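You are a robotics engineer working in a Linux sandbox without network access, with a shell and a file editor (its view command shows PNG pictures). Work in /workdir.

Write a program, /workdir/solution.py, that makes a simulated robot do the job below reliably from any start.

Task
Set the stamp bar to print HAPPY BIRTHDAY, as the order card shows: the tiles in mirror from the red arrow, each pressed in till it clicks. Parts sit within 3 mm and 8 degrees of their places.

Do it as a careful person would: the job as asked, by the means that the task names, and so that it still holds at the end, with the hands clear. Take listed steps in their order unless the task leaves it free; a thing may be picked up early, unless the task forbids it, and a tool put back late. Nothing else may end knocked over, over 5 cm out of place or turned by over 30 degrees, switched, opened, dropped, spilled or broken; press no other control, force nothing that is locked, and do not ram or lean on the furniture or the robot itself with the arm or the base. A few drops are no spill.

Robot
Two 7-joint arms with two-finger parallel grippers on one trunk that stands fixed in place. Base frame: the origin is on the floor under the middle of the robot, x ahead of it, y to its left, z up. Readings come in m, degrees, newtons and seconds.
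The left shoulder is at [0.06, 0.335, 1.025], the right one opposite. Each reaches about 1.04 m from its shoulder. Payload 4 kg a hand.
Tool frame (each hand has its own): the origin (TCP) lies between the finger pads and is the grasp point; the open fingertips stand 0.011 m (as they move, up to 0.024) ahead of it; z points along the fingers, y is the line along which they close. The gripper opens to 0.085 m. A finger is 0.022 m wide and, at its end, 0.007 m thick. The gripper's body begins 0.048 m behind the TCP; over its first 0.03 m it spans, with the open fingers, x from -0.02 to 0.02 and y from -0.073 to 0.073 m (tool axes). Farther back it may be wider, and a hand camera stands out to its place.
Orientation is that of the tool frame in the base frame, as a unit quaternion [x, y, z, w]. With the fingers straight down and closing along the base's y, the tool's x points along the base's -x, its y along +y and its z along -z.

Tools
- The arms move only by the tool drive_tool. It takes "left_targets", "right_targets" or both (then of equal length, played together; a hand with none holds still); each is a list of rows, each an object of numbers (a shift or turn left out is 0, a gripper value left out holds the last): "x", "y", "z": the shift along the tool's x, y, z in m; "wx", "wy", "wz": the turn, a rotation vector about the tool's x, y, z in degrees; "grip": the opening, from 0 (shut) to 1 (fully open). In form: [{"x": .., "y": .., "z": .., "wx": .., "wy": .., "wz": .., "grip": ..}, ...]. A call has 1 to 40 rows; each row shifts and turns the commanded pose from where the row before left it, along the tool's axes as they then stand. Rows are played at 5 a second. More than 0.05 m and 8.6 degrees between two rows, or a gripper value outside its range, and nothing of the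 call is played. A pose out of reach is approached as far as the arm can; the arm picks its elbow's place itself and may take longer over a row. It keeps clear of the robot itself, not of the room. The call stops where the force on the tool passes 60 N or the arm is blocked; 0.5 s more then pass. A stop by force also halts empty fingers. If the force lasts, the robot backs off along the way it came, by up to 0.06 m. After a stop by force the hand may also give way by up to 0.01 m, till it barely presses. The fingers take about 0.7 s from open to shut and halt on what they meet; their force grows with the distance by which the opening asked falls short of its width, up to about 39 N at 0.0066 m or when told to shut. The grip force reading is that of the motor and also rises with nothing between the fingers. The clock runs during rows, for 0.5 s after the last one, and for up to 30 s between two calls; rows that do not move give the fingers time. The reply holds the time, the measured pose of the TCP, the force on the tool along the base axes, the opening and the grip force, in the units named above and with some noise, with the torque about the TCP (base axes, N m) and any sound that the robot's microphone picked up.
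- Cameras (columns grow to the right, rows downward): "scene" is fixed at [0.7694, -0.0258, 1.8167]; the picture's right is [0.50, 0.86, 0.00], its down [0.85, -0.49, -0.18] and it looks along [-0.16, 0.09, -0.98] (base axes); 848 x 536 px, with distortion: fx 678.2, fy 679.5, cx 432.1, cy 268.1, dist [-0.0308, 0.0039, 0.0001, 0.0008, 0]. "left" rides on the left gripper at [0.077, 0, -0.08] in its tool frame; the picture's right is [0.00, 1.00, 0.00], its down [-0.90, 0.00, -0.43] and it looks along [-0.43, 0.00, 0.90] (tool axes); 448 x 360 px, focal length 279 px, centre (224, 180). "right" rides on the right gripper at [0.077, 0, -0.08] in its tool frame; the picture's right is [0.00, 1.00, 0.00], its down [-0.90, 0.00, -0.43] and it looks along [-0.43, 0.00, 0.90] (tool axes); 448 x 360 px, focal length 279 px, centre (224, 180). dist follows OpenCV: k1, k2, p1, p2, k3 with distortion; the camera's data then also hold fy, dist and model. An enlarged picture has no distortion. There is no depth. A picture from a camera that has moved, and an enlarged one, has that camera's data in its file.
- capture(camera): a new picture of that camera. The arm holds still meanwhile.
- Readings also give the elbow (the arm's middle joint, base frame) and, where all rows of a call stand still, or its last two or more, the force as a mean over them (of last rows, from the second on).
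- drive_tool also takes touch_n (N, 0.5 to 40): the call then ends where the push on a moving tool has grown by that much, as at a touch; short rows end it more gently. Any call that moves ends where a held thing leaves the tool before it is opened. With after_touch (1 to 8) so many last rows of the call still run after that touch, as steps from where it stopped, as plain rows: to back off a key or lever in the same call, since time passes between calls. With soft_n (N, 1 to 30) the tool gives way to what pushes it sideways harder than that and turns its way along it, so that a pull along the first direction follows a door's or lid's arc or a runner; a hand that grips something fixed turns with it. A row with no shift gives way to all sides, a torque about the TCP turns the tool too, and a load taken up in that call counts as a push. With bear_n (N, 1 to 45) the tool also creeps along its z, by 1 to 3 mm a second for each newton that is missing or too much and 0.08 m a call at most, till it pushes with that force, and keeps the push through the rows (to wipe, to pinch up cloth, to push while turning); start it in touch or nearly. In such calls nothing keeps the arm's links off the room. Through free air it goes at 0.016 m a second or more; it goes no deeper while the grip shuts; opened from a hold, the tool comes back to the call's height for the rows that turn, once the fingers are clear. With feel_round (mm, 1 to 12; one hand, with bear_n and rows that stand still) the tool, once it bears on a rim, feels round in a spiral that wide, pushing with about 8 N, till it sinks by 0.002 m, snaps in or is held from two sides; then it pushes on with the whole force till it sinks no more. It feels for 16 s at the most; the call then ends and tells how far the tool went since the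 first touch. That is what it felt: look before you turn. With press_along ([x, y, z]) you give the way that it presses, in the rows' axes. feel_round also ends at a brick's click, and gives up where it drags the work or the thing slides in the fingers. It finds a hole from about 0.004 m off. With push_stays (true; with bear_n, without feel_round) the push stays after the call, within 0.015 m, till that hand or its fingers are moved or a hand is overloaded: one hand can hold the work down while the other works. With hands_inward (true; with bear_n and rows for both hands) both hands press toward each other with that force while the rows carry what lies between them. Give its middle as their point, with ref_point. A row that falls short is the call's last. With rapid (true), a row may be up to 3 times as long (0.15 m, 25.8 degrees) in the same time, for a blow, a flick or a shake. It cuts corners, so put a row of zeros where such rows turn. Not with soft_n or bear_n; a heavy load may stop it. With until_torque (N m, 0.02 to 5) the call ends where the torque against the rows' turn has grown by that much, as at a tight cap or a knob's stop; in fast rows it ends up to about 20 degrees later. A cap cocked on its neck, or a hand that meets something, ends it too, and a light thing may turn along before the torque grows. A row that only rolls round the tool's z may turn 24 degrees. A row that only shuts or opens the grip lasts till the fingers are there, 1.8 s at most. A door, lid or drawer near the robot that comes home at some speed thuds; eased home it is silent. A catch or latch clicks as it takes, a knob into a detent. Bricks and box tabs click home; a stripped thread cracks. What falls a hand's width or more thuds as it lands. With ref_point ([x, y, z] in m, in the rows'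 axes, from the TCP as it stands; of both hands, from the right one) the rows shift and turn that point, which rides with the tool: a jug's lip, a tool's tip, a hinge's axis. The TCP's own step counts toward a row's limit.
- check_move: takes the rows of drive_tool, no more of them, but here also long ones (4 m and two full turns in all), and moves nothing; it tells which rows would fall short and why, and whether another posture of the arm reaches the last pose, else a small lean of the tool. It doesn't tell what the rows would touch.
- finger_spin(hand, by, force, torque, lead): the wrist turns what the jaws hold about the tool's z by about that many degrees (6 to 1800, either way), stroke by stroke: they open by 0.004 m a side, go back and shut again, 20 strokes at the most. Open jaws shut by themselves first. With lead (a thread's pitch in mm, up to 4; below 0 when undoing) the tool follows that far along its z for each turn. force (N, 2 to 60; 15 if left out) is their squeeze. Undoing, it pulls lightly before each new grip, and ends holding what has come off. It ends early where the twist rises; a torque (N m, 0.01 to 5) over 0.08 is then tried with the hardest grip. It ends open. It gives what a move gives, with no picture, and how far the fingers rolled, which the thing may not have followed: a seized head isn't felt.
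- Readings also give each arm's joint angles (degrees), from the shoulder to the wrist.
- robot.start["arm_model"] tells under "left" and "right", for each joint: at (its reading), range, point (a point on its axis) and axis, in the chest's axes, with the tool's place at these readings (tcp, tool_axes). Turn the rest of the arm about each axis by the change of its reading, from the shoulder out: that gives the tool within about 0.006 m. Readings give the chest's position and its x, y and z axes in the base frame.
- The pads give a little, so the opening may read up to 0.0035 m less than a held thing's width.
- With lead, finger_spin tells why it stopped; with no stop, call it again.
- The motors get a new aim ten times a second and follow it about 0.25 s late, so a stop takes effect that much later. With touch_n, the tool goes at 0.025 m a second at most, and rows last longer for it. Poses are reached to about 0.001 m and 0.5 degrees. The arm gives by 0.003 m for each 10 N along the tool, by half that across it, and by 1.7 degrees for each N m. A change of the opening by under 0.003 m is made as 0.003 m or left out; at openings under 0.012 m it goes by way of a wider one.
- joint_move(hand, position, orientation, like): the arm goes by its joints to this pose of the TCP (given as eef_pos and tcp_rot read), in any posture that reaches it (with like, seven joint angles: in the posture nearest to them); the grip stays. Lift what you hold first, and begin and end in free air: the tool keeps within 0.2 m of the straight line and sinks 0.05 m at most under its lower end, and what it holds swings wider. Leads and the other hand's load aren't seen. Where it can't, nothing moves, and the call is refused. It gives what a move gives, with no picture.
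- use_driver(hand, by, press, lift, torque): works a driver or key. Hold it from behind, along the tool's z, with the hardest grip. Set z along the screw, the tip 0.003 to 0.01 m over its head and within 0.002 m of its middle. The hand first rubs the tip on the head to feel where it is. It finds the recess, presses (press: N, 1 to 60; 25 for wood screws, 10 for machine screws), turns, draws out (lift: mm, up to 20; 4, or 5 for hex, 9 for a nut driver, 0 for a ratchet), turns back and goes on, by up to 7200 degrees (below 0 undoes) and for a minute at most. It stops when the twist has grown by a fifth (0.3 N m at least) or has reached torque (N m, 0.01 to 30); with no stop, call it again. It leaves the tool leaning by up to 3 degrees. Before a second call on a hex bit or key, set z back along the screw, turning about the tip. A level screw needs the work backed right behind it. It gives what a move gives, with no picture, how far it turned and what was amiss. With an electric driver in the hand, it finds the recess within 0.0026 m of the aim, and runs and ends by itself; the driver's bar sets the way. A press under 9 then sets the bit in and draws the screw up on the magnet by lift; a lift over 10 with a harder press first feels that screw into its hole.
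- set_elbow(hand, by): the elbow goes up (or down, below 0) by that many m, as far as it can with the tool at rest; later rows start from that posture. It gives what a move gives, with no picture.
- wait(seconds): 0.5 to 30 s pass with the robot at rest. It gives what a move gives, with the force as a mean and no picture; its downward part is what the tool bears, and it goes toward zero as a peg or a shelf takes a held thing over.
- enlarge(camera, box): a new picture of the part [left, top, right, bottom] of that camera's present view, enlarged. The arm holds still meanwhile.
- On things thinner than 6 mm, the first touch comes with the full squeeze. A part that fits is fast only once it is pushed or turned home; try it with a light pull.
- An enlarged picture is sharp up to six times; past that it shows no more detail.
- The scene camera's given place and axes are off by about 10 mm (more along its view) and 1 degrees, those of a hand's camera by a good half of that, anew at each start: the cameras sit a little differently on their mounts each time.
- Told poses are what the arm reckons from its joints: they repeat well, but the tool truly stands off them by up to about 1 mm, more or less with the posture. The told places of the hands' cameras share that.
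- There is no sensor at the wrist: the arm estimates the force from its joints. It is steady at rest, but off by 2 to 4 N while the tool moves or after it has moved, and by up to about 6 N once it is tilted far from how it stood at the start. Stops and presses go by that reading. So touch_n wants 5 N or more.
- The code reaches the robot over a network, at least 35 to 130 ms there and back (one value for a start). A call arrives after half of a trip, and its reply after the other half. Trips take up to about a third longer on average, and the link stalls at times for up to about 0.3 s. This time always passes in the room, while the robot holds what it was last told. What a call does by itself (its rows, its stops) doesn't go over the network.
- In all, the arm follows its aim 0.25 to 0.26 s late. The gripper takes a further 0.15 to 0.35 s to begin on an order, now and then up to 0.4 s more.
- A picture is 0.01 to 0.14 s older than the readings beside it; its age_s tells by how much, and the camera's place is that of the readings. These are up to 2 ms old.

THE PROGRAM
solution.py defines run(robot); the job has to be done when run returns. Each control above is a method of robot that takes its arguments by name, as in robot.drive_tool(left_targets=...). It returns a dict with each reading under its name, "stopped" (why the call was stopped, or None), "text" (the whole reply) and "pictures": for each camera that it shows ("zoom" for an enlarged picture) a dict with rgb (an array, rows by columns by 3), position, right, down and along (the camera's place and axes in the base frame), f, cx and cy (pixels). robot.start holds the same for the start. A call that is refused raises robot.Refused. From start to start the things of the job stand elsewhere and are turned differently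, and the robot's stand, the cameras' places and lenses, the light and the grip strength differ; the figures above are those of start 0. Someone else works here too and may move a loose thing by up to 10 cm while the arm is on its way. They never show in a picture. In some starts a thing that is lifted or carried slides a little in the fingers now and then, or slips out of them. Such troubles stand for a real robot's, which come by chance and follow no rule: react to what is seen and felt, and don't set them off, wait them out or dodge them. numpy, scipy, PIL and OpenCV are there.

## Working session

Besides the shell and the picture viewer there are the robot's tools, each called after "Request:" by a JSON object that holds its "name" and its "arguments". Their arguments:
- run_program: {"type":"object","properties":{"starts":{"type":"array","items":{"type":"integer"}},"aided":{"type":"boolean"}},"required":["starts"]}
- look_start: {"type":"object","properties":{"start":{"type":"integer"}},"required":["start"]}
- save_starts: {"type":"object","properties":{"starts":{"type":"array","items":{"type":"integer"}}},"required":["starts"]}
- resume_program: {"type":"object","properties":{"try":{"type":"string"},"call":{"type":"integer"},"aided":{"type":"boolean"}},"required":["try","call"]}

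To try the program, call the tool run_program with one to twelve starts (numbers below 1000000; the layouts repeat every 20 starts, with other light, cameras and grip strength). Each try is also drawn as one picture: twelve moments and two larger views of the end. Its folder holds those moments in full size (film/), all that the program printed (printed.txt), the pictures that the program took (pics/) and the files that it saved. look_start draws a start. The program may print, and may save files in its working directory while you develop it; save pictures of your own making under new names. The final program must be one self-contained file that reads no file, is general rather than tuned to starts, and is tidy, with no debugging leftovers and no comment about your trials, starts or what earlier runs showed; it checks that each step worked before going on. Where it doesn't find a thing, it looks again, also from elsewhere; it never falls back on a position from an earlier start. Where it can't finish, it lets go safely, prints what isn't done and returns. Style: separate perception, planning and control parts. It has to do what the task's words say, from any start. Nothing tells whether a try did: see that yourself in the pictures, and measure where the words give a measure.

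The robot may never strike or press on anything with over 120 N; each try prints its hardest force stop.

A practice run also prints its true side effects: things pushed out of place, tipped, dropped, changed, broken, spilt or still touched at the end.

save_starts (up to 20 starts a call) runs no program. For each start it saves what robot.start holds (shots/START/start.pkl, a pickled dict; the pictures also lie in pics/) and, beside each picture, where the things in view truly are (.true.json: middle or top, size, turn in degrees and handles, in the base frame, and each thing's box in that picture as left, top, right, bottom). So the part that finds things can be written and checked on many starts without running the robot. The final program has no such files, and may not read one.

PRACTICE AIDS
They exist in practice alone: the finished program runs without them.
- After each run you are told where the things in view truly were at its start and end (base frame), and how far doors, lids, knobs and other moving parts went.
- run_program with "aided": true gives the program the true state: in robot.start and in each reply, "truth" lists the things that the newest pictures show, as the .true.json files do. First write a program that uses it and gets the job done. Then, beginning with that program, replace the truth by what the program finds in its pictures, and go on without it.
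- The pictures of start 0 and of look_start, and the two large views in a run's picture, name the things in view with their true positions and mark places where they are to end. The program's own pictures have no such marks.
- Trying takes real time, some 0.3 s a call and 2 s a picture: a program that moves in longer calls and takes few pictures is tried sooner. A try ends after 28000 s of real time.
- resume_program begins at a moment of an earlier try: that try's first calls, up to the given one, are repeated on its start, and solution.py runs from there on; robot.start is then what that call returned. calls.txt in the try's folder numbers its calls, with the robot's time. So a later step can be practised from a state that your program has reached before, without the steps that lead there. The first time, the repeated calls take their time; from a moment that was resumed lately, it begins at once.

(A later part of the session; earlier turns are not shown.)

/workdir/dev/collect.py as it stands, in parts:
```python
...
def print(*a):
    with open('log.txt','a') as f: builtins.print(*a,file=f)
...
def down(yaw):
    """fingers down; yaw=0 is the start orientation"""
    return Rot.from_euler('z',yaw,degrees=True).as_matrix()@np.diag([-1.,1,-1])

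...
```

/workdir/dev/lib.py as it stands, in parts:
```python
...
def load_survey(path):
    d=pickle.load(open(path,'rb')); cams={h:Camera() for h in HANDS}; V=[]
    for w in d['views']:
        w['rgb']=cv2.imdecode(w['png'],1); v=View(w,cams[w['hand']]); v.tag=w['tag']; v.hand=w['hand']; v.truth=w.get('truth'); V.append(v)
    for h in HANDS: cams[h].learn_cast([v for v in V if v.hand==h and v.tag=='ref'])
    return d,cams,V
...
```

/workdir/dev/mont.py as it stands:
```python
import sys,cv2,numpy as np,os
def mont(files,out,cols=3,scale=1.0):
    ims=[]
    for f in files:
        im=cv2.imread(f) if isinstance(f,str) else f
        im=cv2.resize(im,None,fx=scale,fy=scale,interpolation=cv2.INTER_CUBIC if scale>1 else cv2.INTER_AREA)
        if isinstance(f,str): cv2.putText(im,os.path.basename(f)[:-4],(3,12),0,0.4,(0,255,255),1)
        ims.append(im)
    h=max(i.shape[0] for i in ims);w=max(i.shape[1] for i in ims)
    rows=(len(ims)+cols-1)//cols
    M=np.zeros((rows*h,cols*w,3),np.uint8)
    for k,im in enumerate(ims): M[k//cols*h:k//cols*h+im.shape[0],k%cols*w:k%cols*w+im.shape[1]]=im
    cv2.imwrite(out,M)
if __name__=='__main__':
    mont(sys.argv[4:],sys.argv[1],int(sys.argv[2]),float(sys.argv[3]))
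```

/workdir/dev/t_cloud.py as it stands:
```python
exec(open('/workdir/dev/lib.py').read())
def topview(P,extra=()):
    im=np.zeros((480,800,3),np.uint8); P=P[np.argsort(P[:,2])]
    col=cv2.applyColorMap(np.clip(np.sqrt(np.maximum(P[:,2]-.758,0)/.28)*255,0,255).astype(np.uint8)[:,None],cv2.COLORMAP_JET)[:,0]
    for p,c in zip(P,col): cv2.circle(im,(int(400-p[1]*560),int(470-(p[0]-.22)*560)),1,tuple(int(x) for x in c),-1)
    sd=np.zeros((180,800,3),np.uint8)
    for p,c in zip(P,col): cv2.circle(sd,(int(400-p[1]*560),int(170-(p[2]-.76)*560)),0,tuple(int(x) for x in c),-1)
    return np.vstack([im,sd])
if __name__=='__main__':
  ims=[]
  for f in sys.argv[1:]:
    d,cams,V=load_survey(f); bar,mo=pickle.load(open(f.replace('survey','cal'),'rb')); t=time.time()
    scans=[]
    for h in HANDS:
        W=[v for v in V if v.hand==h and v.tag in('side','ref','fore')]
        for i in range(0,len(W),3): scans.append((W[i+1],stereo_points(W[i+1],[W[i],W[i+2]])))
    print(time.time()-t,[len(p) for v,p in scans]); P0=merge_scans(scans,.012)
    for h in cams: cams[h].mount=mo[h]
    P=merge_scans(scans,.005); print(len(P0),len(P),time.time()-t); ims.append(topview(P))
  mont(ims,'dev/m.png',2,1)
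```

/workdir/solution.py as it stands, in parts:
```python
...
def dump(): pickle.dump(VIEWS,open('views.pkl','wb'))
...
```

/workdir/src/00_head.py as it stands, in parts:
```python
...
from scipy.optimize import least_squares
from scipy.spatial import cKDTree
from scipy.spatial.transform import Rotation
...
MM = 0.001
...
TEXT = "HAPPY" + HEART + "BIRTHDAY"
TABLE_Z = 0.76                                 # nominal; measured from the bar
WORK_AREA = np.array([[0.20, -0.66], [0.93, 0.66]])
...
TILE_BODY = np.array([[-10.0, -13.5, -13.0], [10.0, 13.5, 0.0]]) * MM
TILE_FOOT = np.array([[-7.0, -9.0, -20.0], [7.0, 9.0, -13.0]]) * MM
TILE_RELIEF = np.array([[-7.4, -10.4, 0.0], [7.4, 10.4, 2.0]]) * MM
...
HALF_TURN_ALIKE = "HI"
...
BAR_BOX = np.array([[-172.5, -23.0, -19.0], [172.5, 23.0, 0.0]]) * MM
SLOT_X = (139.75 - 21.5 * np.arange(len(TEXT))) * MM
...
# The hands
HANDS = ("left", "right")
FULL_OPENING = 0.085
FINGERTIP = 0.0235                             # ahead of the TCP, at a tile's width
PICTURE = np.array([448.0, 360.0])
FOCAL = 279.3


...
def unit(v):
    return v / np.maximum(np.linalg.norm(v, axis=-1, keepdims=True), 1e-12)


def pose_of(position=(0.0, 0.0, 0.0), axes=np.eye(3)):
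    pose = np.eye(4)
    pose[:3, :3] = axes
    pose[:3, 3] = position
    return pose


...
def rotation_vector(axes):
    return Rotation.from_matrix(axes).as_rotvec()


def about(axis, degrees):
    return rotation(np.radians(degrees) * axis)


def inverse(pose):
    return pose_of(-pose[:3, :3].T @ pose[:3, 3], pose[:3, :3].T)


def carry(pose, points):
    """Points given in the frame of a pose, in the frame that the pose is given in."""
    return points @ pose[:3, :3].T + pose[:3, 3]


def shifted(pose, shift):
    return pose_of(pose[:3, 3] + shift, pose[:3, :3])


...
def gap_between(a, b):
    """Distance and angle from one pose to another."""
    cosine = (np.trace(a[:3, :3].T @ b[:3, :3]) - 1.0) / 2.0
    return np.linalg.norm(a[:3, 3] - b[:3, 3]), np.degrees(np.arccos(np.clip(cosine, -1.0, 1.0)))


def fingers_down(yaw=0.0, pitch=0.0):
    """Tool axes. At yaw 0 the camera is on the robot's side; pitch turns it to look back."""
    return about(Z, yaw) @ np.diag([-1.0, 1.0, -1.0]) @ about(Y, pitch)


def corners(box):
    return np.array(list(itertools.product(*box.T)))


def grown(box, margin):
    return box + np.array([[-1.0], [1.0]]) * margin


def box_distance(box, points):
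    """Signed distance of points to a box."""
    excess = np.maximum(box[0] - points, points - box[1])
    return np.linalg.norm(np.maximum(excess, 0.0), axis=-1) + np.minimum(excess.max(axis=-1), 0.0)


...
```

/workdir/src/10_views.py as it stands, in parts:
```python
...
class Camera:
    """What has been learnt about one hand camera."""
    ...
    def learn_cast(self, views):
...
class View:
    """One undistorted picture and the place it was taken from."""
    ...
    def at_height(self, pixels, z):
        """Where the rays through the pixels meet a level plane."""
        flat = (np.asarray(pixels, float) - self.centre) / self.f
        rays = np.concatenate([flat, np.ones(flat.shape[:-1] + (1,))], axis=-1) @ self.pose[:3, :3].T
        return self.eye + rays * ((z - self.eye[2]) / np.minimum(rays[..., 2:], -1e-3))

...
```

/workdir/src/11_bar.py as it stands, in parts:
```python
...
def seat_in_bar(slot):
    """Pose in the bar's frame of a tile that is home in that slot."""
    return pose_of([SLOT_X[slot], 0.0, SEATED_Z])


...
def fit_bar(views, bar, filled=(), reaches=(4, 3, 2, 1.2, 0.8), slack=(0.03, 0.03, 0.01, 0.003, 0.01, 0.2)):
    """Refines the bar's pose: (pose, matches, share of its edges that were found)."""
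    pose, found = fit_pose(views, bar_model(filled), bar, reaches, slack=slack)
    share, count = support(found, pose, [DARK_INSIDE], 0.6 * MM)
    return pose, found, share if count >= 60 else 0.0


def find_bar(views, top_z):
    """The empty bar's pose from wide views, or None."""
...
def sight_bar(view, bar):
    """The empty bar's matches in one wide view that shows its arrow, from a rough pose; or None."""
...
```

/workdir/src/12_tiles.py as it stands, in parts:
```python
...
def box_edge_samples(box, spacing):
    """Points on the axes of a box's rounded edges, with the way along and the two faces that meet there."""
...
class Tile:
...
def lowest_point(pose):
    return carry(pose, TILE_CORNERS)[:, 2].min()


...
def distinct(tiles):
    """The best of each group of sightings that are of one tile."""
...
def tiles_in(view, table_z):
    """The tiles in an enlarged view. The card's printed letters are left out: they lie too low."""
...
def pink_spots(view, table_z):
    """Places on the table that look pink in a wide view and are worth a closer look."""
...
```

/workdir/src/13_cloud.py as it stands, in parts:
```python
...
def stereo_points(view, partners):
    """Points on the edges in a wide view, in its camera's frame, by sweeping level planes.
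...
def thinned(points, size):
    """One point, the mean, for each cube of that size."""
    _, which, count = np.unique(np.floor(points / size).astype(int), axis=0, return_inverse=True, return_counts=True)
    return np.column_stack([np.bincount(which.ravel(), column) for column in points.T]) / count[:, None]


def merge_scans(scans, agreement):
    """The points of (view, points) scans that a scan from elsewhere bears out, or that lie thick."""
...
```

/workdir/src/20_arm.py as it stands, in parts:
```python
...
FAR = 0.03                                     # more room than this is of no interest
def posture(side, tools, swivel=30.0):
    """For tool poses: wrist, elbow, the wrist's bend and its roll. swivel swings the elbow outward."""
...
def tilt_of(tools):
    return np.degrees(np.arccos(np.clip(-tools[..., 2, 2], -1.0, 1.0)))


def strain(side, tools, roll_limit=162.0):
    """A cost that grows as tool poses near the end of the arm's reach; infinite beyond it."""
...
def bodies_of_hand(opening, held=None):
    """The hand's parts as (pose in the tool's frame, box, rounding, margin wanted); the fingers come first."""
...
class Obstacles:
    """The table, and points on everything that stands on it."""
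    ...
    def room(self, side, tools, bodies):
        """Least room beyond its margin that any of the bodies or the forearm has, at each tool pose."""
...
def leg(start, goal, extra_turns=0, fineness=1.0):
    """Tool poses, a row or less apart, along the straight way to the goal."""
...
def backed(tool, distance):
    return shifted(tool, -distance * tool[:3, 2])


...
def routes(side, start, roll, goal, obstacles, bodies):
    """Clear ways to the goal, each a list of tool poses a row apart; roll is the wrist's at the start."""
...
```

```bash
cd /workdir
cat > src/14_table.py <<'E'
def with_tall_things_filled_in(cloud, table_z):
    """Tall things show only in part from above, so each is taken for a full column."""
    heights = cloud[:, 2] - table_z
    tall, middling = cloud[heights > 0.14, :2], cloud[heights > 0.045, :2]
    if len(tall):
        tall = tall[cKDTree(middling).query_ball_point(tall, 0.06, return_length=True) >= 25]
    if not len(tall):
        return cloud[heights <= 0.14]
    around = 0.015 * np.array([about(Z, turn)[:2, 0] for turn in range(0, 360, 60)])
    base = np.vstack([middling[cKDTree(tall).query(middling)[0] < 0.05], (tall[:, None] + around).reshape(-1, 2)])
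    base = thinned(base, 0.012)
    top = max(heights[heights > 0.14].max() + 0.01, 0.28)
    columns = [np.column_stack([base, np.full(len(base), table_z + z)]) for z in np.linspace(0.02, top, 18)]
    return np.vstack([cloud[heights <= 0.14], *columns])


TILE_POINTS = np.vstack([box_edge_samples(box, 3.0 * MM)[:, 0] for box in (TILE_BODY, TILE_FOOT, TILE_RELIEF)])
BAR_POINTS = np.array(list(itertools.product(np.linspace(*BAR_BOX[:, 0], 87), np.linspace(*BAR_BOX[:, 1], 7), [0.0])))


@dataclass
class Table:
    """What is known of the table and of the things on it."""
    z: float = TABLE_Z
    bar: np.ndarray = None
    filled: set = field(default_factory=set)
    tiles: list = field(default_factory=list)          # the loose ones
    cloud: np.ndarray = None                           # edge points of everything else

    def seat(self, slot):
        return self.bar @ seat_in_bar(slot)

    def set_tiles(self):
        return [Tile(self.seat(slot), TEXT[slot]) for slot in self.filled]

    def drop_points(self, pose, box):
        self.cloud = self.cloud[box_distance(box, carry(inverse(pose), self.cloud)) > 7 * MM]

    def note_tile(self, tile):
        """Enters a sighting in place of the earlier ones of that tile."""
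        if all(np.linalg.norm(tile.middle - other.middle) > 0.012 for other in self.set_tiles()):
            self.tiles = [t for t in self.tiles if np.linalg.norm(t.middle - tile.middle) > 0.015] + [tile]
            for box in (TILE_BODY, TILE_FOOT):
                self.drop_points(tile.pose, box)

    def forget(self, tile):
        self.tiles = [t for t in self.tiles if t is not tile]

    def points(self, without=None, with_bar=True):
        """Points on all that stands up from the table."""
        tiles = [t for t in self.tiles if t is not without] + (self.set_tiles() if with_bar else [])
        parts = [self.cloud[self.cloud[:, 2] > self.z + 6 * MM]] + [carry(t.pose, TILE_POINTS) for t in tiles]
        return np.vstack(parts + ([carry(self.bar, BAR_POINTS)] if with_bar else []))

    def blockers(self):
        return [(t.pose, TILE_BODY) for t in self.tiles]


E
cat > src/21_grasps.py <<'E'
# =============================================================================
# Planning: how to take a tile and where to put it
# =============================================================================

READY = 0.038                                  # the hand waits this far short of a tile
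LIFT = 0.012                                   # a tile is first lifted straight up by this
HOVER = 0.040                                  # and is looked at this far over its place
FINGER_PLAY = 0.009                            # opening beyond a tile's width
PAD_OUTLINE = np.array([[side * x, 0.0, z] for side in (-1, 1)
                        for x, z in [(8.5, 23.5), (10.3, 22.8)] + [(11.0, z) for z in range(21, -6, -2)]]) * MM


@dataclass(eq=False)
class Grasp:
    tool: np.ndarray            # the tool's pose in the tile's frame
    width: float
    cost: float = 0.0

    @property
    def opening(self):
        return self.width + FINGER_PLAY

    @property
    def bodies(self):
        """The hand's parts with the tile held."""
        return bodies_of_hand(self.width, inverse(self.tool))


@functools.cache
def all_grasps():
    """Grips across the tile's length and width, from all round, at several depths and offsets."""
    grasps = []
    for closing, pitch, depth, offset in itertools.product(
            (Y, -Y, X, -X), range(-180, 180, 10), (3.0, 1.0, -1.5), (0.0, -2.5, 2.5, -4.5, 4.5)):
        along = about(closing, pitch) @ -Z
        tip = TILE_BODY.mean(axis=0) + (depth * along + offset * np.cross(closing, Z)) * MM
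        tool = pose_of(tip - FINGERTIP * along, np.column_stack([np.cross(closing, along), closing, along]))
        cost = 0.07 * (3.0 - depth) ** 2 + 0.04 * offset ** 2
        grasps.append(Grasp(tool, 2.0 * np.abs(closing) @ TILE_BODY[1], cost))
    return grasps


def seating_cost(tools, slot, filled, leeway=0.0):
    """Cost of holding a tile so (tool poses in the seat's frame) to set it; infinite if the pads are in the way."""
    pads = np.einsum("nij,pj->npi", tools[:, :3, :3], PAD_OUTLINE) + tools[:, None, :3, 3]
    low_x = np.where(pads[..., 2] < MM, pads[..., 0], 0.0)
    limit = (11.2 if {slot - 1, slot + 1} <= filled else 10.3) * MM + leeway
    fits = (np.abs(tools[:, 1, 1]) > 0.9) & (pads[..., 2].min(axis=1) > TILE_BODY[0, 2] + 2 * MM - 2 * leeway)
    fits &= (low_x.max(axis=1) < limit) | (slot - 1 not in filled)
    fits &= (low_x.min(axis=1) > -limit) | (slot + 1 not in filled)
    return np.where(fits & (tilt_of(tools) < 36.0), (tilt_of(tools) / 16.0) ** 2, np.inf)


def approach(tool):
    """The poses that the hand passes in taking a tile, or in putting it down."""
    lifted = shifted(tool, LIFT * Z)
    return np.array([tool, backed(tool, READY / 2), backed(tool, READY), lifted, backed(lifted, READY - LIFT)])


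def crowding(side, tools, opening, obstacles, for_fingers=None):
    """A cost that grows as the hand comes near other things; infinite if it would strike them."""
    bodies = bodies_of_hand(opening)
    fingers = (for_fingers or obstacles).room(side, tools, bodies[:4]).min()
    rest = obstacles.room(side, tools, bodies[4:]).min()
    if fingers < -1.0 * MM or rest < 0.0:
        return np.inf
    return 4.0 * np.exp(-fingers / (2.5 * MM)) + 6.0 * (1.0 - rest / FAR) ** 3


def effort(side, tools):
    return strain(side, tools) + (tilt_of(tools) / 32.0) ** 2


@dataclass(eq=False)
class Goal:
    """A place for a tile: a slot, or a free spot on the table."""
    pose: np.ndarray            # in the bar's frame for a slot, else in the base frame
    slot: int = None
    cost: float = 0.0

    def place(self, table):
        return self.pose if self.slot is None else table.bar @ self.pose


@dataclass
class Plan:
    side: float
    grasp: Grasp
    goal: Goal
    cost: float


def slot_goals(slot):
    turns = (0.0, 180.0) if TEXT[slot] in HALF_TURN_ALIKE else (0.0,)
    return [Goal(seat_in_bar(slot) @ pose_of(axes=about(Z, turn)), slot) for turn in turns]


def free_spots(table, tile, count=14):
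    """(place, cost) of bare spots that lie between known things, and so are on the table."""
    points = table.points(without=tile)
    ticks = [np.arange(low, high, 0.015) for low, high in WORK_AREA.T]
    spots = np.array(list(itertools.product(*ticks)))
    hull = ConvexHull(points[np.linalg.norm(points[:, :2] - table.bar[:2, 3], axis=1) < 0.45, :2])
    spots = spots[(spots @ hull.equations[:, :2].T + hull.equations[:, 2] < -0.025).all(axis=1)]

    def distance_to(some):
        return cKDTree(some[:, :2]).query(spots)[0]

    low, high = distance_to(points), distance_to(points[points[:, 2] > table.z + 0.04])
    costs = (np.clip((0.06 - low) / 0.012, 0.0, None) ** 2 + np.clip((0.16 - high) / 0.03, 0.0, None) ** 2
             + 0.7 * (distance_to(table.cloud) < 0.012) + 5.0 * np.linalg.norm(spots - table.bar[:2, 3], axis=1)
             + 20.0 * np.clip(spots[:, 0] - table.bar[0, 3] - 0.1, 0.0, None))
    chosen = []
    for k in np.argsort(costs):
        if len(chosen) < count and low[k] > 0.028 and all(np.linalg.norm(spots[k] - s) > 0.05 for s, _ in chosen):
            chosen.append((spots[k], costs[k]))
    return chosen


def parking_goals(table, tile, slot):
    """Ways to set a tile down so that it is a step nearer to its slot."""
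    def resting(spot, axes):
        pose = pose_of([*spot, 0.0], axes)
        return shifted(pose, (table.z - lowest_point(pose)) * Z)

    spots = free_spots(table, tile)
    stances = [(np.eye(3), 8.0)] + [(about(Y, turn), 25.0) for turn in (-90.0, 90.0) if tile.tilt > 100.0]
    goals = [Goal(resting(spot, about(Z, yaw) @ axes), None, cost + extra)
             for spot, cost in spots for axes, extra in stances for yaw in range(0, 360, 30)]
    if slot is None or not goals:
        return goals
    tools = np.array([g.tool for g in all_grasps() if g.cost < 0.6])
    seating = seating_cost(tools, slot, table.filled)
    tools, seating = tools[np.isfinite(seating)], seating[np.isfinite(seating)]
    poses = np.array([goal.pose for goal in goals])
    onward = np.min([effort(side, poses[:, None] @ tools) + effort(side, table.seat(slot) @ tools) + seating
                     for side in SIDES], axis=(0, 2))
    for goal, cost in zip(goals, onward):
        goal.cost += cost if goal.cost < 25.0 else 0.0
    return [goal for goal in goals if np.isfinite(goal.cost)]


class Planner:
    """Chooses hand, grasp and goal for one tile."""

    def __init__(self, table, tile, slot, barred=()):
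        self.table, self.tile, self.slot, self.barred = table, tile, slot, barred
        self.obstacles = Obstacles(table.points(without=tile), table.z)
        self.beside_bar = Obstacles(table.points(without=tile, with_bar=False), table.z)

    def hand_costs(self, side, tools):
        """effort, plus a dear price near poses at which that hand has already failed."""
        costs = effort(side, tools)
        for other_side, pose in self.barred:
            near = np.linalg.norm(tools[..., :3, 3] - pose[:3, 3], axis=-1) < 0.02
            alike = np.einsum("...ij,ij", tools[..., :3, :3], pose[:3, :3]) > 1.0 + 2.0 * np.cos(np.radians(15.0))
            costs = costs + 12.0 * (near & alike) * (side == other_side)
        return costs

    def placing_costs(self, side, grasps, goals, leeway=0.0):
        """Costs, by grasp and goal, of all but the crowding at the goal."""
        tools = np.array([grasp.tool for grasp in grasps])
        costs = self.hand_costs(side, np.array([goal.place(self.table) for goal in goals]) @ tools[:, None])
        for k, goal in enumerate(goals):
            costs[:, k] += goal.cost
            if goal.slot is not None:
                in_seat = inverse(seat_in_bar(goal.slot)) @ goal.pose @ tools
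                costs[:, k] += seating_cost(in_seat, goal.slot, self.table.filled, leeway)
        return costs

    def crowding_at(self, side, grasp, goal):
        tool = goal.place(self.table) @ grasp.tool
        tools = [tool, backed(tool, READY), shifted(tool, HOVER * Z)]
        if not np.isfinite(strain(side, np.array(tools))).all():
            return np.inf
        return crowding(side, tools, grasp.opening, self.obstacles, None if goal.slot is None else self.beside_bar)

    def cheapest(self, side, grasps, goals, costs, taking, best):
        """The cheapest plan, or best if there is none cheaper; taking gives a grasp's further cost."""
        looked = 0
        for flat in np.argsort(costs, axis=None):
            i, k = np.unravel_index(flat, costs.shape)
            if costs[i, k] >= (best.cost - 0.1 if best else 60.0) or looked > 150:
                break
            cost = costs[i, k] + taking(side, grasps[i])
            if cost < (best.cost if best else np.inf):
                looked += 1
                cost += self.crowding_at(side, grasps[i], goals[k])
                if cost < (best.cost if best else np.inf):
                    best = Plan(side, grasps[i], goals[k], cost)
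        return best

    def goal_lists(self):
        if self.slot is not None:
            yield slot_goals(self.slot), 0.0
        yield None, 9.0

    def plan(self, hands):
        """The best plan for the tile as it lies, or None. hands: the tool's present pose for each side."""
        @functools.cache
        def taking(side, grasp):
            tools = approach(self.tile.pose @ grasp.tool)
            if not np.isfinite(strain(side, tools)).all():
                return np.inf
            return crowding(side, tools, grasp.opening, self.obstacles)

        tools = self.tile.pose @ np.array([grasp.tool for grasp in all_grasps()])
        best = None
        for goals, least in self.goal_lists():
            if best and best.cost < least:
                break
            goals = goals or parking_goals(self.table, self.tile, self.slot)
            for side, present in hands.items():
                costs = self.hand_costs(side, tools) + [grasp.cost for grasp in all_grasps()]
                costs += np.abs(posture(side, tools)[3] - posture(side, present)[3]) / 300.0
                usable = np.nonzero(np.isfinite(costs))[0]
                if len(usable) and goals:
                    grasps = [all_grasps()[i] for i in usable]
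                    costs = costs[usable, None] + self.placing_costs(side, grasps, goals)
                    best = self.cheapest(side, grasps, goals, costs, taking, best)
        return best

    def plan_held(self, side, grasp):
        """The best goal for the tile as it is held, or None."""
        best = None
        for goals, least in self.goal_lists():
            goals = [] if best and best.cost < least else goals or parking_goals(self.table, self.tile, self.slot)
            if goals:
                costs = self.placing_costs(side, [grasp], goals, 2.0 * MM)
                best = self.cheapest(side, [grasp], goals, costs, lambda *_: 0.0, best)
        return best


E
python - <<'E'
import re
p='/workdir/src/00_head.py'; s=open(p).read()
s=s.replace("from scipy.spatial import cKDTree","from scipy.spatial import ConvexHull, cKDTree")
s=s.replace('''HANDS = ("left", "right")
''','''HANDS = ("left", "right")
SIDES = (1.0, -1.0)
''')
open(p,'w').write(s)
E
cat > src/30_control.py <<'E'
# =============================================================================
# Control: the hands
# =============================================================================

class Trouble(Exception):
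    """A step did not go as planned."""


def rows_along(start, path):
    """drive_tool's rows for a list of tool poses."""
    rows = []
    for a, b in zip([start, *path], path):
        step = inverse(a) @ b
        values = [*step[:3, 3], *np.degrees(rotation_vector(step[:3, :3]))]
        rows.append(dict(zip(("x", "y", "z", "wx", "wy", "wz"), map(float, values))))
    return rows


class Hand:
    """One arm with its gripper and camera."""

    def __init__(self, robot, name):
        self.robot, self.name, self.side = robot, name, SIDES[HANDS.index(name)]
        self.camera = Camera()
        self.note(robot.start)

    def note(self, reply):
        def reading(key):
            return reply[f"{self.name}_{key}"]

        self.pose = pose_of(reading("eef_pos"), Rotation.from_quat(reading("tcp_rot")).as_matrix())
        self.opening = reading("grip_width")
        self.squeeze = reading("grip_force")
        self.force = np.array(reading("wrist_force"))
        self.roll = self.side * reading("joint angles")[6]

    def drive(self, rows, **options):
        reply = self.robot.drive_tool(**{f"{self.name}_targets": rows}, **options)
        self.note(reply)
        return reply

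    def follow(self, path, opening=None, **options):
        """Goes through the poses, which are a row apart; returns the last reply."""
        while True:
            rows = rows_along(self.pose, path[:40])
            if opening is not None:
                rows[0]["grip"] = opening / FULL_OPENING
            reply = self.drive(rows, **options)
            if len(path) <= 40 or reply["stopped"]:
                return reply
            path = leg(self.pose, path[40]) + path[41:]

    def go(self, path, opening=None, **options):
        """Like follow, where nothing should be in the way."""
        reply = self.follow(path, opening, **options)
        distance, angle = gap_between(self.pose, path[-1])
        if reply["stopped"] or distance > 0.012 or angle > 5.0:
            raise Trouble(f"the {self.name} hand did not arrive ({reply['stopped'] or 'out of reach'})")

    def move(self, *goals, opening=None, **options):
        """Goes straight from goal to goal."""
        self.go([pose for a, b in zip([self.pose, *goals], goals) for pose in leg(a, b)], opening, **options)

    def can_follow(self, path):
        stride = -(-len(path) // 40)
        rows = rows_along(self.pose, path[::-stride][::-1])
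        return "fall short" not in self.robot.check_move(**{f"{self.name}_targets": rows})["text"]

    def grip(self, opening):
        self.drive([{"grip": opening / FULL_OPENING}])

    def view(self, box=(0.0, 0.0, *PICTURE)):
        picture = self.robot.enlarge(camera=self.name, box=[float(edge) for edge in box])["pictures"]["zoom"]
        view = View(picture, self.camera)
        fingers = bodies_of_hand(self.opening + 1.0 * MM)[:4]
        view.blockers = [(self.pose, grown(box, rounding)) for _, box, rounding, _ in fingers]
        return view

    def zoom_on(self, point, span):
        """An enlarged view that is about span high at the point."""
        local = carry(inverse(self.pose @ CAMERA_IN_TOOL @ self.camera.mount), point)
        half = PICTURE / 2.0 * np.clip(span * FOCAL / local[2] / PICTURE[1], 1.0 / 6.0, 1.0)
        middle = np.clip(PICTURE / 2.0 + FOCAL * local[:2] / local[2], half, PICTURE - half)
        return self.view([*(middle - half), *(middle + half)])


def move_both(hands, goals, turn=False):
    """Takes both hands straight to their goals at once; with turn, the wrists unwind on the way."""
    legs = []
    for hand, goal in zip(hands, goals):
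        options = [leg(hand.pose, goal, turns) for turns in ((0, -1, 1) if turn else (0,))]
        legs.append(min(options, key=lambda path: abs(
            np.unwrap([hand.roll, *posture(hand.side, np.array(path))[3]], period=360.0)[-1])))
    count = max(map(len, legs))
    rows = [rows_along(hand.pose, path + path[-1:] * (count - len(path))) for hand, path in zip(hands, legs)]
    for own in rows:
        own[0]["grip"] = 1.0
    for first in range(0, count, 40):
        reply = hands[0].robot.drive_tool(left_targets=rows[0][first:first + 40], right_targets=rows[1][first:first + 40])
        for hand in hands:
            hand.note(reply)
        if reply["stopped"]:
            raise Trouble(f"the hands were stopped ({reply['stopped']})")


E
python - <<'E'
p='/workdir/src/00_head.py'; s=open(p).read()
s=s.replace('''def corners(box):''','''CAMERA_IN_TOOL = pose_of([0.077, 0.0, -0.08], about(Y, -25.53) @ about(Z, 90.0))


def corners(box):''')
open(p,'w').write(s)
E
python - <<'E'
exec(open('/workdir/dev/lib.py').read())
print(CAMERA_IN_TOOL)
d,cams,V=load_survey('runs/005_start3/survey.pkl')
w=d['views'][5]; r=w['read'];h=w['hand']
P=pose_of(r[h+'_eef_pos'],Rotation.from_quat(r[h+'_tcp_rot']).as_matrix())
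print(w['tag'],inverse(P)@V[5].told, w['f'],w['cx'],w['cy'])
E
```

```text
[[ 0.     -0.9024 -0.431   0.077 ]
 [ 1.      0.      0.      0.    ]
 [ 0.     -0.431   0.9024 -0.08  ]
 [ 0.      0.      0.      1.    ]]
zoom [[-0.0018 -0.9023 -0.4312  0.0774]
 [ 1.     -0.0014 -0.0012  0.0005]
 [ 0.0005 -0.4312  0.9023 -0.0798]
 [ 0.      0.      0.      1.    ]] 1676.1 491.0 -24.0
```

```bash
cd /workdir; python - <<'E'
p='/workdir/src/00_head.py'; s=open(p).read()
s=s.replace('''CAMERA_IN_TOOL = pose_of([0.077, 0.0, -0.08], about(Y, -25.53) @ about(Z, 90.0))


''','')
s=s.replace("FOCAL = 279.3\n","")
open(p,'w').write(s)
p='/workdir/src/30_control.py'; s=open(p).read()
s=s.replace('''        self.camera = Camera()
        self.note(robot.start)
''','''        self.camera = Camera()
        self.note(robot.start)
        first = View(robot.start["pictures"][name], self.camera)
        self.lens, self.focal = inverse(self.pose) @ first.told, first.f
''')
s=s.replace('''        view = View(picture, self.camera)
        fingers''','''        view = View(picture, self.camera)
        self.pose = view.told @ inverse(self.lens)
        fingers''')
s=s.replace("CAMERA_IN_TOOL","self.lens").replace("FOCAL","self.focal")
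s=s.replace('''    def zoom_on(self, point, span):''','''    def aimed_at(self, point, axes, distance):
        """The tool pose with these axes from which the camera sees the point well above the fingers."""
        sight = axes @ self.lens[:3, :3] @ unit(np.array([0.0, -0.2, 1.0]))
        return pose_of(point - distance * sight - axes @ self.lens[:3, 3], axes)

    def zoom_on(self, point, span):''')
open(p,'w').write(s)
E
cat > src/40_job.py <<'E'
# =============================================================================
# The job
# =============================================================================

SURVEY_Z = 1.10
STATIONS = [(0.34, 0.40, 10), (0.34, 0.16, 10), (0.52, 0.16, 30), (0.52, 0.40, 30), (0.70, 0.40, 25), (0.70, 0.16, 25)]


def rest_pose(side):
    return pose_of([0.33, 0.48 * side, SURVEY_Z], fingers_down(180.0))


def zoom_on_spots(hand, spots):
    """Enlarged views that between them show all the spots."""
    views = []
    while len(spots):
        first = spots[np.argmin(spots[:, 1])]
        group = spots[np.linalg.norm(spots - first, axis=1) < 0.055]
        middle = (group.min(axis=0) + group.max(axis=0)) / 2.0
        views.append(hand.zoom_on(middle, 0.10))
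        apart = np.minimum(np.linalg.norm(spots - middle, axis=1), np.linalg.norm(spots - first, axis=1) + 0.02)
        spots = spots[apart > 0.032]
    return views


class Job:
    def __init__(self, robot):
        self.hands = {side: Hand(robot, name) for side, name in zip(SIDES, HANDS)}
        self.table = Table()
        self.busy = None                       # the hand that is not at rest

    # ---- getting about

    def use(self, side):
        """That hand, with the other one out of its way."""
        if self.busy is not None and self.busy.side != side:
            self.rest()
        self.busy = self.hands[side]
        return self.busy

    def rest(self):
        if self.busy is not None:
            self.travel(self.busy, rest_pose(self.busy.side))
            self.busy = None

    def travel(self, hand, goal, opening=None, held=None, then=(), obstacles=None):
        """Takes the hand to the goal by a clear way. then: poses that it must be able to go on to."""
        obstacles = obstacles or Obstacles(self.table.points(), self.table.z)
        bodies = held.bodies if held else bodies_of_hand(max(hand.opening, opening or 0.0))
        ways = routes(hand.side, hand.pose, hand.roll, goal, obstacles, bodies)
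        for path in itertools.islice(ways, 5):
            if hand.can_follow(path + list(then)):
                return hand.go(path, opening)
        raise Trouble(f"the {hand.name} hand finds no way")

    # ---- the first survey

    def scan(self, shift):
        """Both hands pass over the table. Returns their stereo scans and their enlarged views of pink spots."""
        hands = list(self.hands.values())
        scans, zooms, zoomed = [], [], np.zeros((0, 3))
        for x, y, pitch in STATIONS:
            triplets = {hand: [] for hand in hands}
            for ahead, aside in ((0.0, 0.05), (0.045 if x < 0.6 else -0.045, 0.0), (0.0, 0.0)):
                move_both(hands, [pose_of([x + ahead + shift, hand.side * (y + aside + shift), SURVEY_Z],
                                          fingers_down(180.0, pitch)) for hand in hands])
                for hand in hands:
                    triplets[hand].append(hand.view())
            for hand, (*partners, view) in triplets.items():
                scans.append((view, stereo_points(view, partners)))
                hand.camera.learn_cast([v for v, _ in scans if v.camera is hand.camera])
                spots = pink_spots(view, self.table.z)
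                spots = spots[(np.linalg.norm(spots[:, None] - zoomed, axis=2) < 0.035).sum(axis=1) < 2]
                close = zoom_on_spots(hand, spots)
                zooms += close
                zoomed = np.vstack([zoomed, *(v.at_height(v.size / 2.0, self.table.z + 0.018) for v in close)])
        move_both(hands, [rest_pose(hand.side) for hand in hands])
        return scans, zooms

    def survey(self):
        hands = list(self.hands.values())
        move_both(hands, [pose_of([*hand.pose[:2, 3], SURVEY_Z], hand.pose[:3, :3]) for hand in hands])
        move_both(hands, [rest_pose(hand.side) for hand in hands], turn=True)
        scans, zooms = [], []
        for shift in (0.0, 0.04, -0.02):
            more_scans, more_zooms = self.scan(shift)
            scans, zooms = scans + more_scans, zooms + more_zooms
            middle_views = [view for view, _ in more_scans if abs(view.eye[1]) < 0.3]
            self.table.bar = find_bar(middle_views, self.table.z - BAR_BOX[0, 2])
            if self.table.bar is not None:
                break
        else:
            raise Trouble("the stamp bar is nowhere to be seen")
        self.table.cloud = with_tall_things_filled_in(merge_scans(scans, 0.012), self.table.z)
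        for side in SIDES:
            self.calibrate(self.use(side), [view for view, _ in scans])
        self.table.z = self.table.bar[2, 3] + BAR_BOX[0, 2] - 0.5 * MM
        self.table.cloud = with_tall_things_filled_in(merge_scans(scans, 0.005), self.table.z)
        self.table.drop_points(self.table.bar, BAR_BOX)
        for tile in distinct([tile for view in zooms for tile in tiles_in(view, self.table.z)]):
            self.table.note_tile(tile)

    def calibrate(self, hand, survey_views):
        """Finds how the hand's camera really sits, from views of the bar and a touch on its top."""
        table = self.table
        sightings = [sight_bar(view, table.bar) for view in survey_views if view.camera is hand.camera]
        sightings = [sighting for sighting in sightings if sighting]
        bar = calibrate(hand.camera, sightings, table.bar) if sightings else table.bar
        target = bar[:3, 3] + 0.03 * hand.side * Y
        for yaw in (60, 120, 180, 240, 300):
            options = [hand.aimed_at(target, fingers_down(hand.side * yaw, pitch), 0.26) for pitch in (0, 15, -15, 30)]
            try:
                self.travel(hand, min(options, key=lambda tool: effort(hand.side, tool)))
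            except Trouble:
                continue
            view = hand.view()
            _, found, share = fit_bar([view], bar)
            sighting = found[0] if sightings and share > 0.5 else sight_bar(view, bar)
            if sighting:
                sightings.append(sighting)
                bar = calibrate(hand.camera, sightings, bar)
        if len(sightings) < 3:
            raise Trouble(f"the {hand.name} camera does not see the bar well enough")
        table.bar = calibrate(hand.camera, sightings, bar, self.touch_bar(hand, bar))

    def touch_bar(self, hand, bar):
        """A point of the bar's top, felt with the fingertips on its two rails."""
        width = 2.0 * TILE_BODY[1, 1]
        tools = [bar @ pose_of([x, 0.0, FINGERTIP], fingers_down(yaw)) for x in SLOT_X for yaw in (0.0, 180.0)]
        obstacles = Obstacles(self.table.points(), self.table.z)
        tool = min(tools, key=lambda tool: effort(hand.side, tool) + np.linalg.norm(tool[:3, 3] - bar[:3, 3])
                   + abs(posture(hand.side, tool)[3] - hand.roll) / 300.0
                   + crowding(hand.side, [backed(tool, 0.025)], width, obstacles))
        self.travel(hand, backed(tool, 0.025), opening=width, then=[tool])
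        touched = hand.follow(leg(hand.pose, backed(tool, -0.02)), touch_n=6.0)["stopped"]
        top = carry(hand.pose, FINGERTIP * Z)
        hand.move(backed(tool, READY))
        return top if touched else None


E
cat > dev/build.py <<'E'
"""build.py [extra.py ...]: src/*.py (+ dev extras) -> solution.py"""
import glob,sys
s=''.join(open(f).read() for f in sorted(glob.glob('/workdir/src/*.py')))
for f in sys.argv[1:]: s+='\n'+open(f).read()
open('/workdir/solution.py','w').write(s.rstrip()+'\n')
compile(s,'solution.py','exec'); print(len(s.split('\n')),'lines')
E
cat > dev/rec.py <<'E'
# ---- dev recorder
import pickle, time, builtins, traceback
_T=[0.0]
def log(*a):
    with open('log.txt','a') as f: builtins.print(f'[{_T[0]:.0f}]',*a,file=f)
np.set_printoptions(precision=4,suppress=True,linewidth=170)
class Rec:
    def __init__(s,robot):
        s._r=robot; s.start=robot.start; s.Refused=robot.Refused; s.n=0; s.truth=robot.start.get('truth')
        s._save('start',{},robot.start)
    def _save(s,name,kw,r):
        r=dict(r); r['pictures']={k:{**v,'rgb':cv2.imencode('.png',np.asarray(v['rgb']))[1]} for k,v in (r.get('pictures') or {}).items() if k!='scene'}
        with open(f'rec{s.n//150}.pkl','ab') as f: pickle.dump((name,kw,r),f)
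    def __getattr__(s,name):
        def call(**kw):
            r=getattr(s._r,name)(**kw); s.n+=1; s._save(name,kw,r); _T[0]=r.get('t',_T[0])
            if r.get('truth'): s.truth=r['truth']
            if name=='drive_tool':
                extra=[l for l in r['text'].split('\n') if not l.startswith(('left_','right_','chest','t:','truth','left joints','right joints'))]
                if extra: log('  #',s.n,{k:v for k,v in kw.items() if 'targets' not in k},extra)
            if name=='check_move' and 'fall short' in r['text']: log('  #',s.n,r['text'][:260])
            return r
        return call
E
cat > dev/x1.py <<'E'
def run(robot):
    robot=Rec(robot); job=Job(robot); t=time.time()
    try: job.survey()
    except Exception: log(traceback.format_exc())
    T=job.table; log('real',time.time()-t,'cpu',time.process_time(),'bar',T.bar[:3,3],T.z,[(x.letter,round(x.quality,2),x.middle.round(3),round(x.tilt)) for x in T.tiles])
    for h in job.hands.values(): log(h.camera.mount[:3,3],np.degrees(rotation_vector(h.camera.mount[:3,:3])))
    pickle.dump(dict(bar=T.bar,z=T.z,cloud=T.cloud,tiles=[(x.pose,x.letter,x.quality) for x in T.tiles],cams=[(h.camera.mount,h.camera.cast) for h in job.hands.values()]),open('state.pkl','wb'))
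E
python dev/build.py dev/rec.py dev/x1.py
```

```text
1733 lines
```

Request:
{"name": "run_program", "arguments": {"starts": [0], "aided": true}}

```text
start 0: the program ran to its end; ended at 99 s after 209 calls; force stops 0; side effects: none; picture: runs/006_start0/film.png
truly, at the start (base frame, m): stamp bar middle [0.65, 0.08, 0.769], turned -90.0 degrees; stamp tile middle [0.596, 0.119, 0.773], turned 65.0 degrees; stamp tile middle [0.562, 0.525, 0.771], turned -175.0 degrees; stamp tile middle [0.68, -0.307, 0.771], turned 17.0 degrees; stamp tile middle [0.526, -0.325, 0.771], turned 17.0 degrees; stamp tile middle [0.72, -0.189, 0.771], turned 149.0 degrees; stamp tile middle [0.804, -0.148, 0.771], turned 66.0 degrees; stamp tile middle [0.732, 0.479, 0.771], turned 69.0 degrees; stamp tile middle [0.73, 0.245, 0.771], turned -132.0 degrees; stamp tile middle [0.486, -0.089, 0.771], turned 100.0 degrees; stamp tile middle [0.708, -0.041, 0.771], turned 162.0 degrees; stamp tile middle [0.492, 0.284, 0.771], turned -114.0 degrees; stamp tile middle [0.587, 0.165, 0.773], turned -115.0 degrees; stamp tile middle [0.487, -0.239, 0.771], turned -45.0 degrees; stamp tile middle [0.6, -0.257, 0.777], turned -90.0 degrees; letter holder middle [0.6, -0.205, 0.765], turned -90.0 degrees
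truly, at the end (base frame, m): stamp bar middle [0.65, 0.08, 0.769], turned -90.0 degrees; stamp tile middle [0.596, 0.119, 0.773], turned 65.0 degrees; stamp tile middle [0.562, 0.525, 0.771], turned -175.0 degrees; stamp tile middle [0.68, -0.307, 0.771], turned 17.0 degrees; stamp tile middle [0.526, -0.325, 0.771], turned 17.0 degrees; stamp tile middle [0.72, -0.189, 0.771], turned 149.0 degrees; stamp tile middle [0.804, -0.148, 0.771], turned 66.0 degrees; stamp tile middle [0.732, 0.479, 0.771], turned 69.0 degrees; stamp tile middle [0.73, 0.245, 0.771], turned -132.0 degrees; stamp tile middle [0.486, -0.089, 0.771], turned 100.0 degrees; stamp tile middle [0.708, -0.041, 0.771], turned 162.0 degrees; stamp tile middle [0.492, 0.284, 0.771], turned -114.0 degrees; stamp tile middle [0.587, 0.165, 0.773], turned -115.0 degrees; stamp tile middle [0.487, -0.239, 0.771], turned -45.0 degrees; order card middle [0.555, 0.08, 0.761], turned -92.0 degrees; stamp tile middle [0.658, -0.153, 0.777], turned -90.0 degrees
truly, parts that move: spray bottle trigger turns from 0 (shut) to 20 (open) degrees: -0 at the start, -0 to -0 on the way, -0 at the end; turntable plate turns from 0 (shut) to 360 (open) degrees: -0 at the start, -0 to -0 on the way, -0 at the end
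```

```bash
cd /workdir; ls runs/006_start0; cat runs/006_start0/log.txt; cat > dev/t.py <<'E'
exec(open('/workdir/dev/lib.py').read())
src=open('dev/t_cloud.py').read(); exec(src[src.index('def topview'):src.index("if __name__")])
ims=[topview(pickle.load(open(f+'/state.pkl','rb'))['cloud']) for f in sys.argv[1:]]
mont(ims,'dev/m.png',2,1)
E
cp dev/t.py dev/showcloud.py; python dev/showcloud.py runs/006_start0
```

```text
calls.txt
film
film.png
log.txt
pics
printed.txt
rec0.pkl
rec1.pkl
solution.py
state.pkl
[78]   # 196 {'touch_n': 6.0} ["stopped in row 1 (left hand): the force on the tool changed by as much as was asked; the commanded pose now lies on the row's line, as far along as the tool got"]
[98]   # 208 {'touch_n': 6.0} ["stopped in row 1 (right hand): the force on the tool changed by as much as was asked; the commanded pose now lies on the row's line, as far along as the tool got"]
[98] real 264.2524998188019 cpu 54.22005234 bar [0.651  0.0804 0.78  ] 0.7605478890353494 [('R', np.float64(1.18), array([ 0.487, -0.089,  0.774]), 0), ('P', np.float64(1.18), array([ 0.679, -0.307,  0.777]), 1), ('Y', np.float64(1.18), array([ 0.487, -0.24 ,  0.775]), 1), ('B', np.float64(1.18), array([0.731, 0.485, 0.776]), 3), ('H', np.float64(1.18), array([0.597, 0.127, 0.769]), 10), ('L', np.float64(1.18), array([0.543, 0.321, 0.773]), 2), ('P', np.float64(1.17), array([ 0.527, -0.325,  0.777]), 2), ('T', np.float64(1.17), array([ 0.708, -0.041,  0.775]), 0), ('A', np.float64(1.17), array([0.564, 0.532, 0.773]), 3), ('I', np.float64(1.17), array([0.729, 0.252, 0.774]), 2), ('Y', np.float64(1.17), array([ 0.719, -0.189,  0.776]), 1), ('D', np.float64(1.17), array([0.736, 0.368, 0.783]), 3), ('M', np.float64(1.17), array([ 0.659, -0.152,  0.778]), 1), ('*', np.float64(1.16), array([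 0.803, -0.148,  0.774]), 1), ('H', np.float64(1.14), array([0.493, 0.287, 0.775]), 1), ('V', np.float64(1.14), array([ 0.601, -0.256,  0.779]), 0), ('E', np.float64(1.13), array([0.601, 0.371, 0.784]), 2), ('A', np.float64(1.11), array([0.588, 0.163, 0.778]), 1), ('A', np.float64(1.08), array([ 0.541, -0.037,  0.768]), 32), ('P', np.float64(1.08), array([0.541, 0.001, 0.768]), 7), ('A', np.float64(1.08), array([0.59 , 0.173, 0.767]), 6), ('T', np.float64(1.06), array([0.548, 0.142, 0.774]), 10), ('Y', np.float64(1.05), array([0.544, 0.025, 0.778]), 49), ('*', np.float64(1.04), array([0.545, 0.049, 0.771]), 50), ('B', np.float64(0.96), array([0.545, 0.072, 0.768]), 54), (None, np.float64(0.69), array([0.546, 0.086, 0.777]), 175), (None, np.float64(0.67), array([ 0.892, -0.376,  0.769]), 176), (None, np.float64(0.66), array([0.555, 0.056, 0.787]), 179), (None, np.float64(0.65), array([ 0.54 , -0.022,  0.791]), 88), (None, np.float64(0.62), array([ 0.792, -0.33 ,  0.781]), 95)]
[98] [0.0095 0.0011 0.0034] [-0.1768 -1.9016  0.1815]
[98] [0.0025 0.0022 0.0059] [-0.5772 -0.0844  0.0431]
```

View /workdir/dev/m.png

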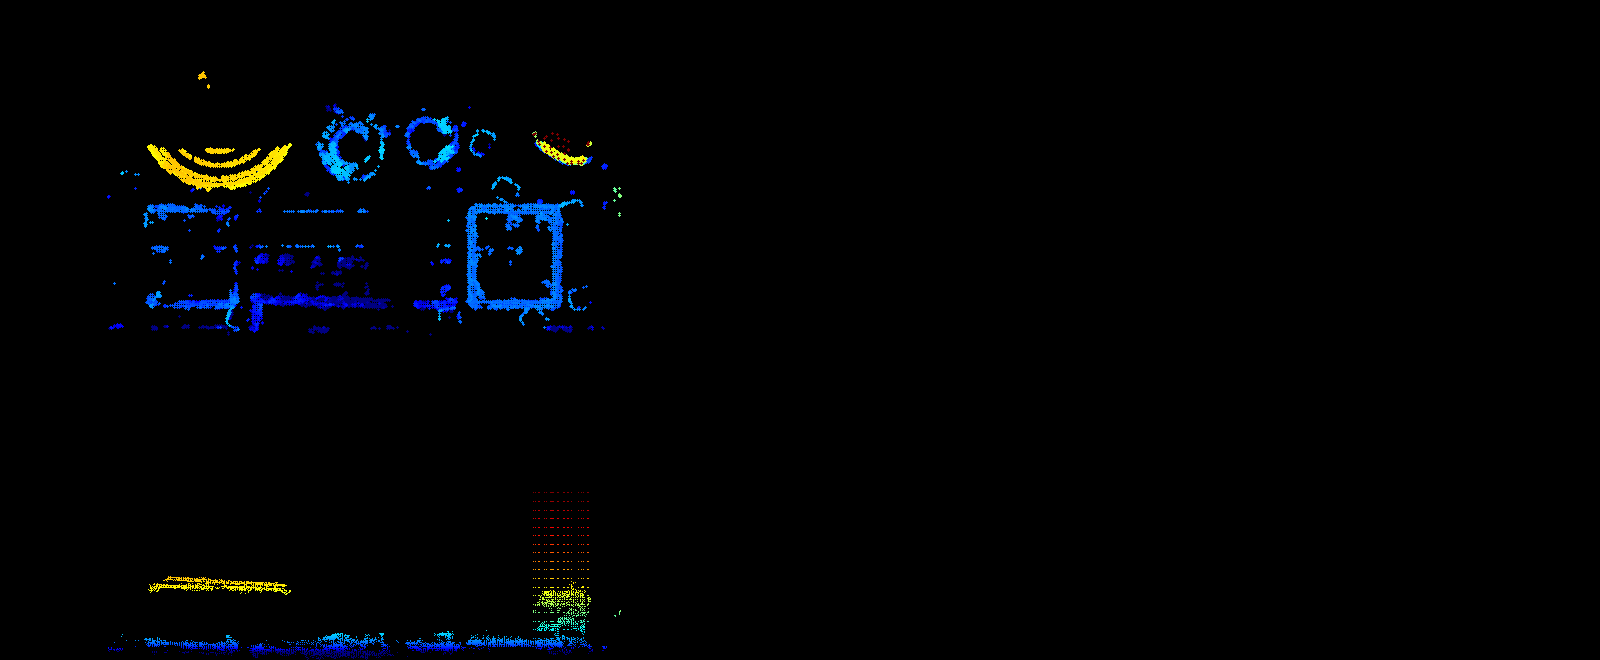

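```bash
cd /workdir; cat >> dev/lib.py <<'E'
def load_rec(run):
    out=[]
    for f in sorted(glob.glob(run+'/rec*.pkl'),key=lambda f:int(f.split('rec')[-1][:-4])):
        with open(f,'rb') as fh:
            while True:
                try: out.append(pickle.load(fh))
                except EOFError: break
    return out
def decoded(r):
    r=dict(r); r['pictures']={k:{**v,'rgb':cv2.imdecode(v['rgb'],1)} for k,v in r['pictures'].items()}; return r
class Done(BaseException): pass
class Replay:
    class Refused(Exception): pass
    def __init__(s,run,stop=10**9): s.rec=load_rec(run); s.start=decoded(s.rec[0][2]); s.n=0; s.stop=stop
    def __getattr__(s,name):
        def call(**kw):
            if s.n+1>=min(len(s.rec),s.stop+1): raise Done('end')
            if s.rec[s.n+1][0]!=name: raise Done(f'diverged at {s.n+1}: {name} vs {s.rec[s.n+1][0]}')
            s.n+=1; return decoded(s.rec[s.n][2])
        return call
def views_of(run,cams=None):
    """{call number: View}; fresh cameras unless given"""
    cams=cams or {h:Camera() for h in HANDS}; V={}
    for n,(name,kw,r) in enumerate(load_rec(run)):
        if name=='enlarge':
            v=View(decoded(r)['pictures']['zoom'],cams[kw['camera']]); v.hand=kw['camera']; v.n=n; v.truth=r.get('truth'); v.wide=v.f<300; V[n]=v
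    return cams,V
E
cat > dev/t.py <<'E'
exec(open('/workdir/dev/lib.py').read())
cams,V=views_of('runs/006_start0')
W=[v for v in V.values() if v.wide]
print([(v.n,v.hand[0]) for v in W])
mont([np.ascontiguousarray(v.rgb[...,::-1]) for v in W if v.n>175]+[np.ascontiguousarray(v.rgb[...,::-1]) for v in W[4:36:6]],'dev/m.png',4,1)
E
python dev/t.py
```

```text
[(4, 'l'), (5, 'r'), (7, 'l'), (8, 'r'), (10, 'l'), (11, 'r'), (24, 'l'), (25, 'r'), (27, 'l'), (28, 'r'), (30, 'l'), (31, 'r'), (42, 'l'), (43, 'r'), (45, 'l'), (46, 'r'), (48, 'l'), (49, 'r'), (94, 'l'), (95, 'r'), (97, 'l'), (98, 'r'), (100, 'l'), (101, 'r'), (129, 'l'), (130, 'r'), (132, 'l'), (133, 'r'), (135, 'l'), (136, 'r'), (155, 'l'), (156, 'r'), (158, 'l'), (159, 'r'), (161, 'l'), (162, 'r'), (181, 'l'), (184, 'l'), (187, 'l'), (190, 'l'), (193, 'l'), (202, 'r'), (205, 'r')]
```

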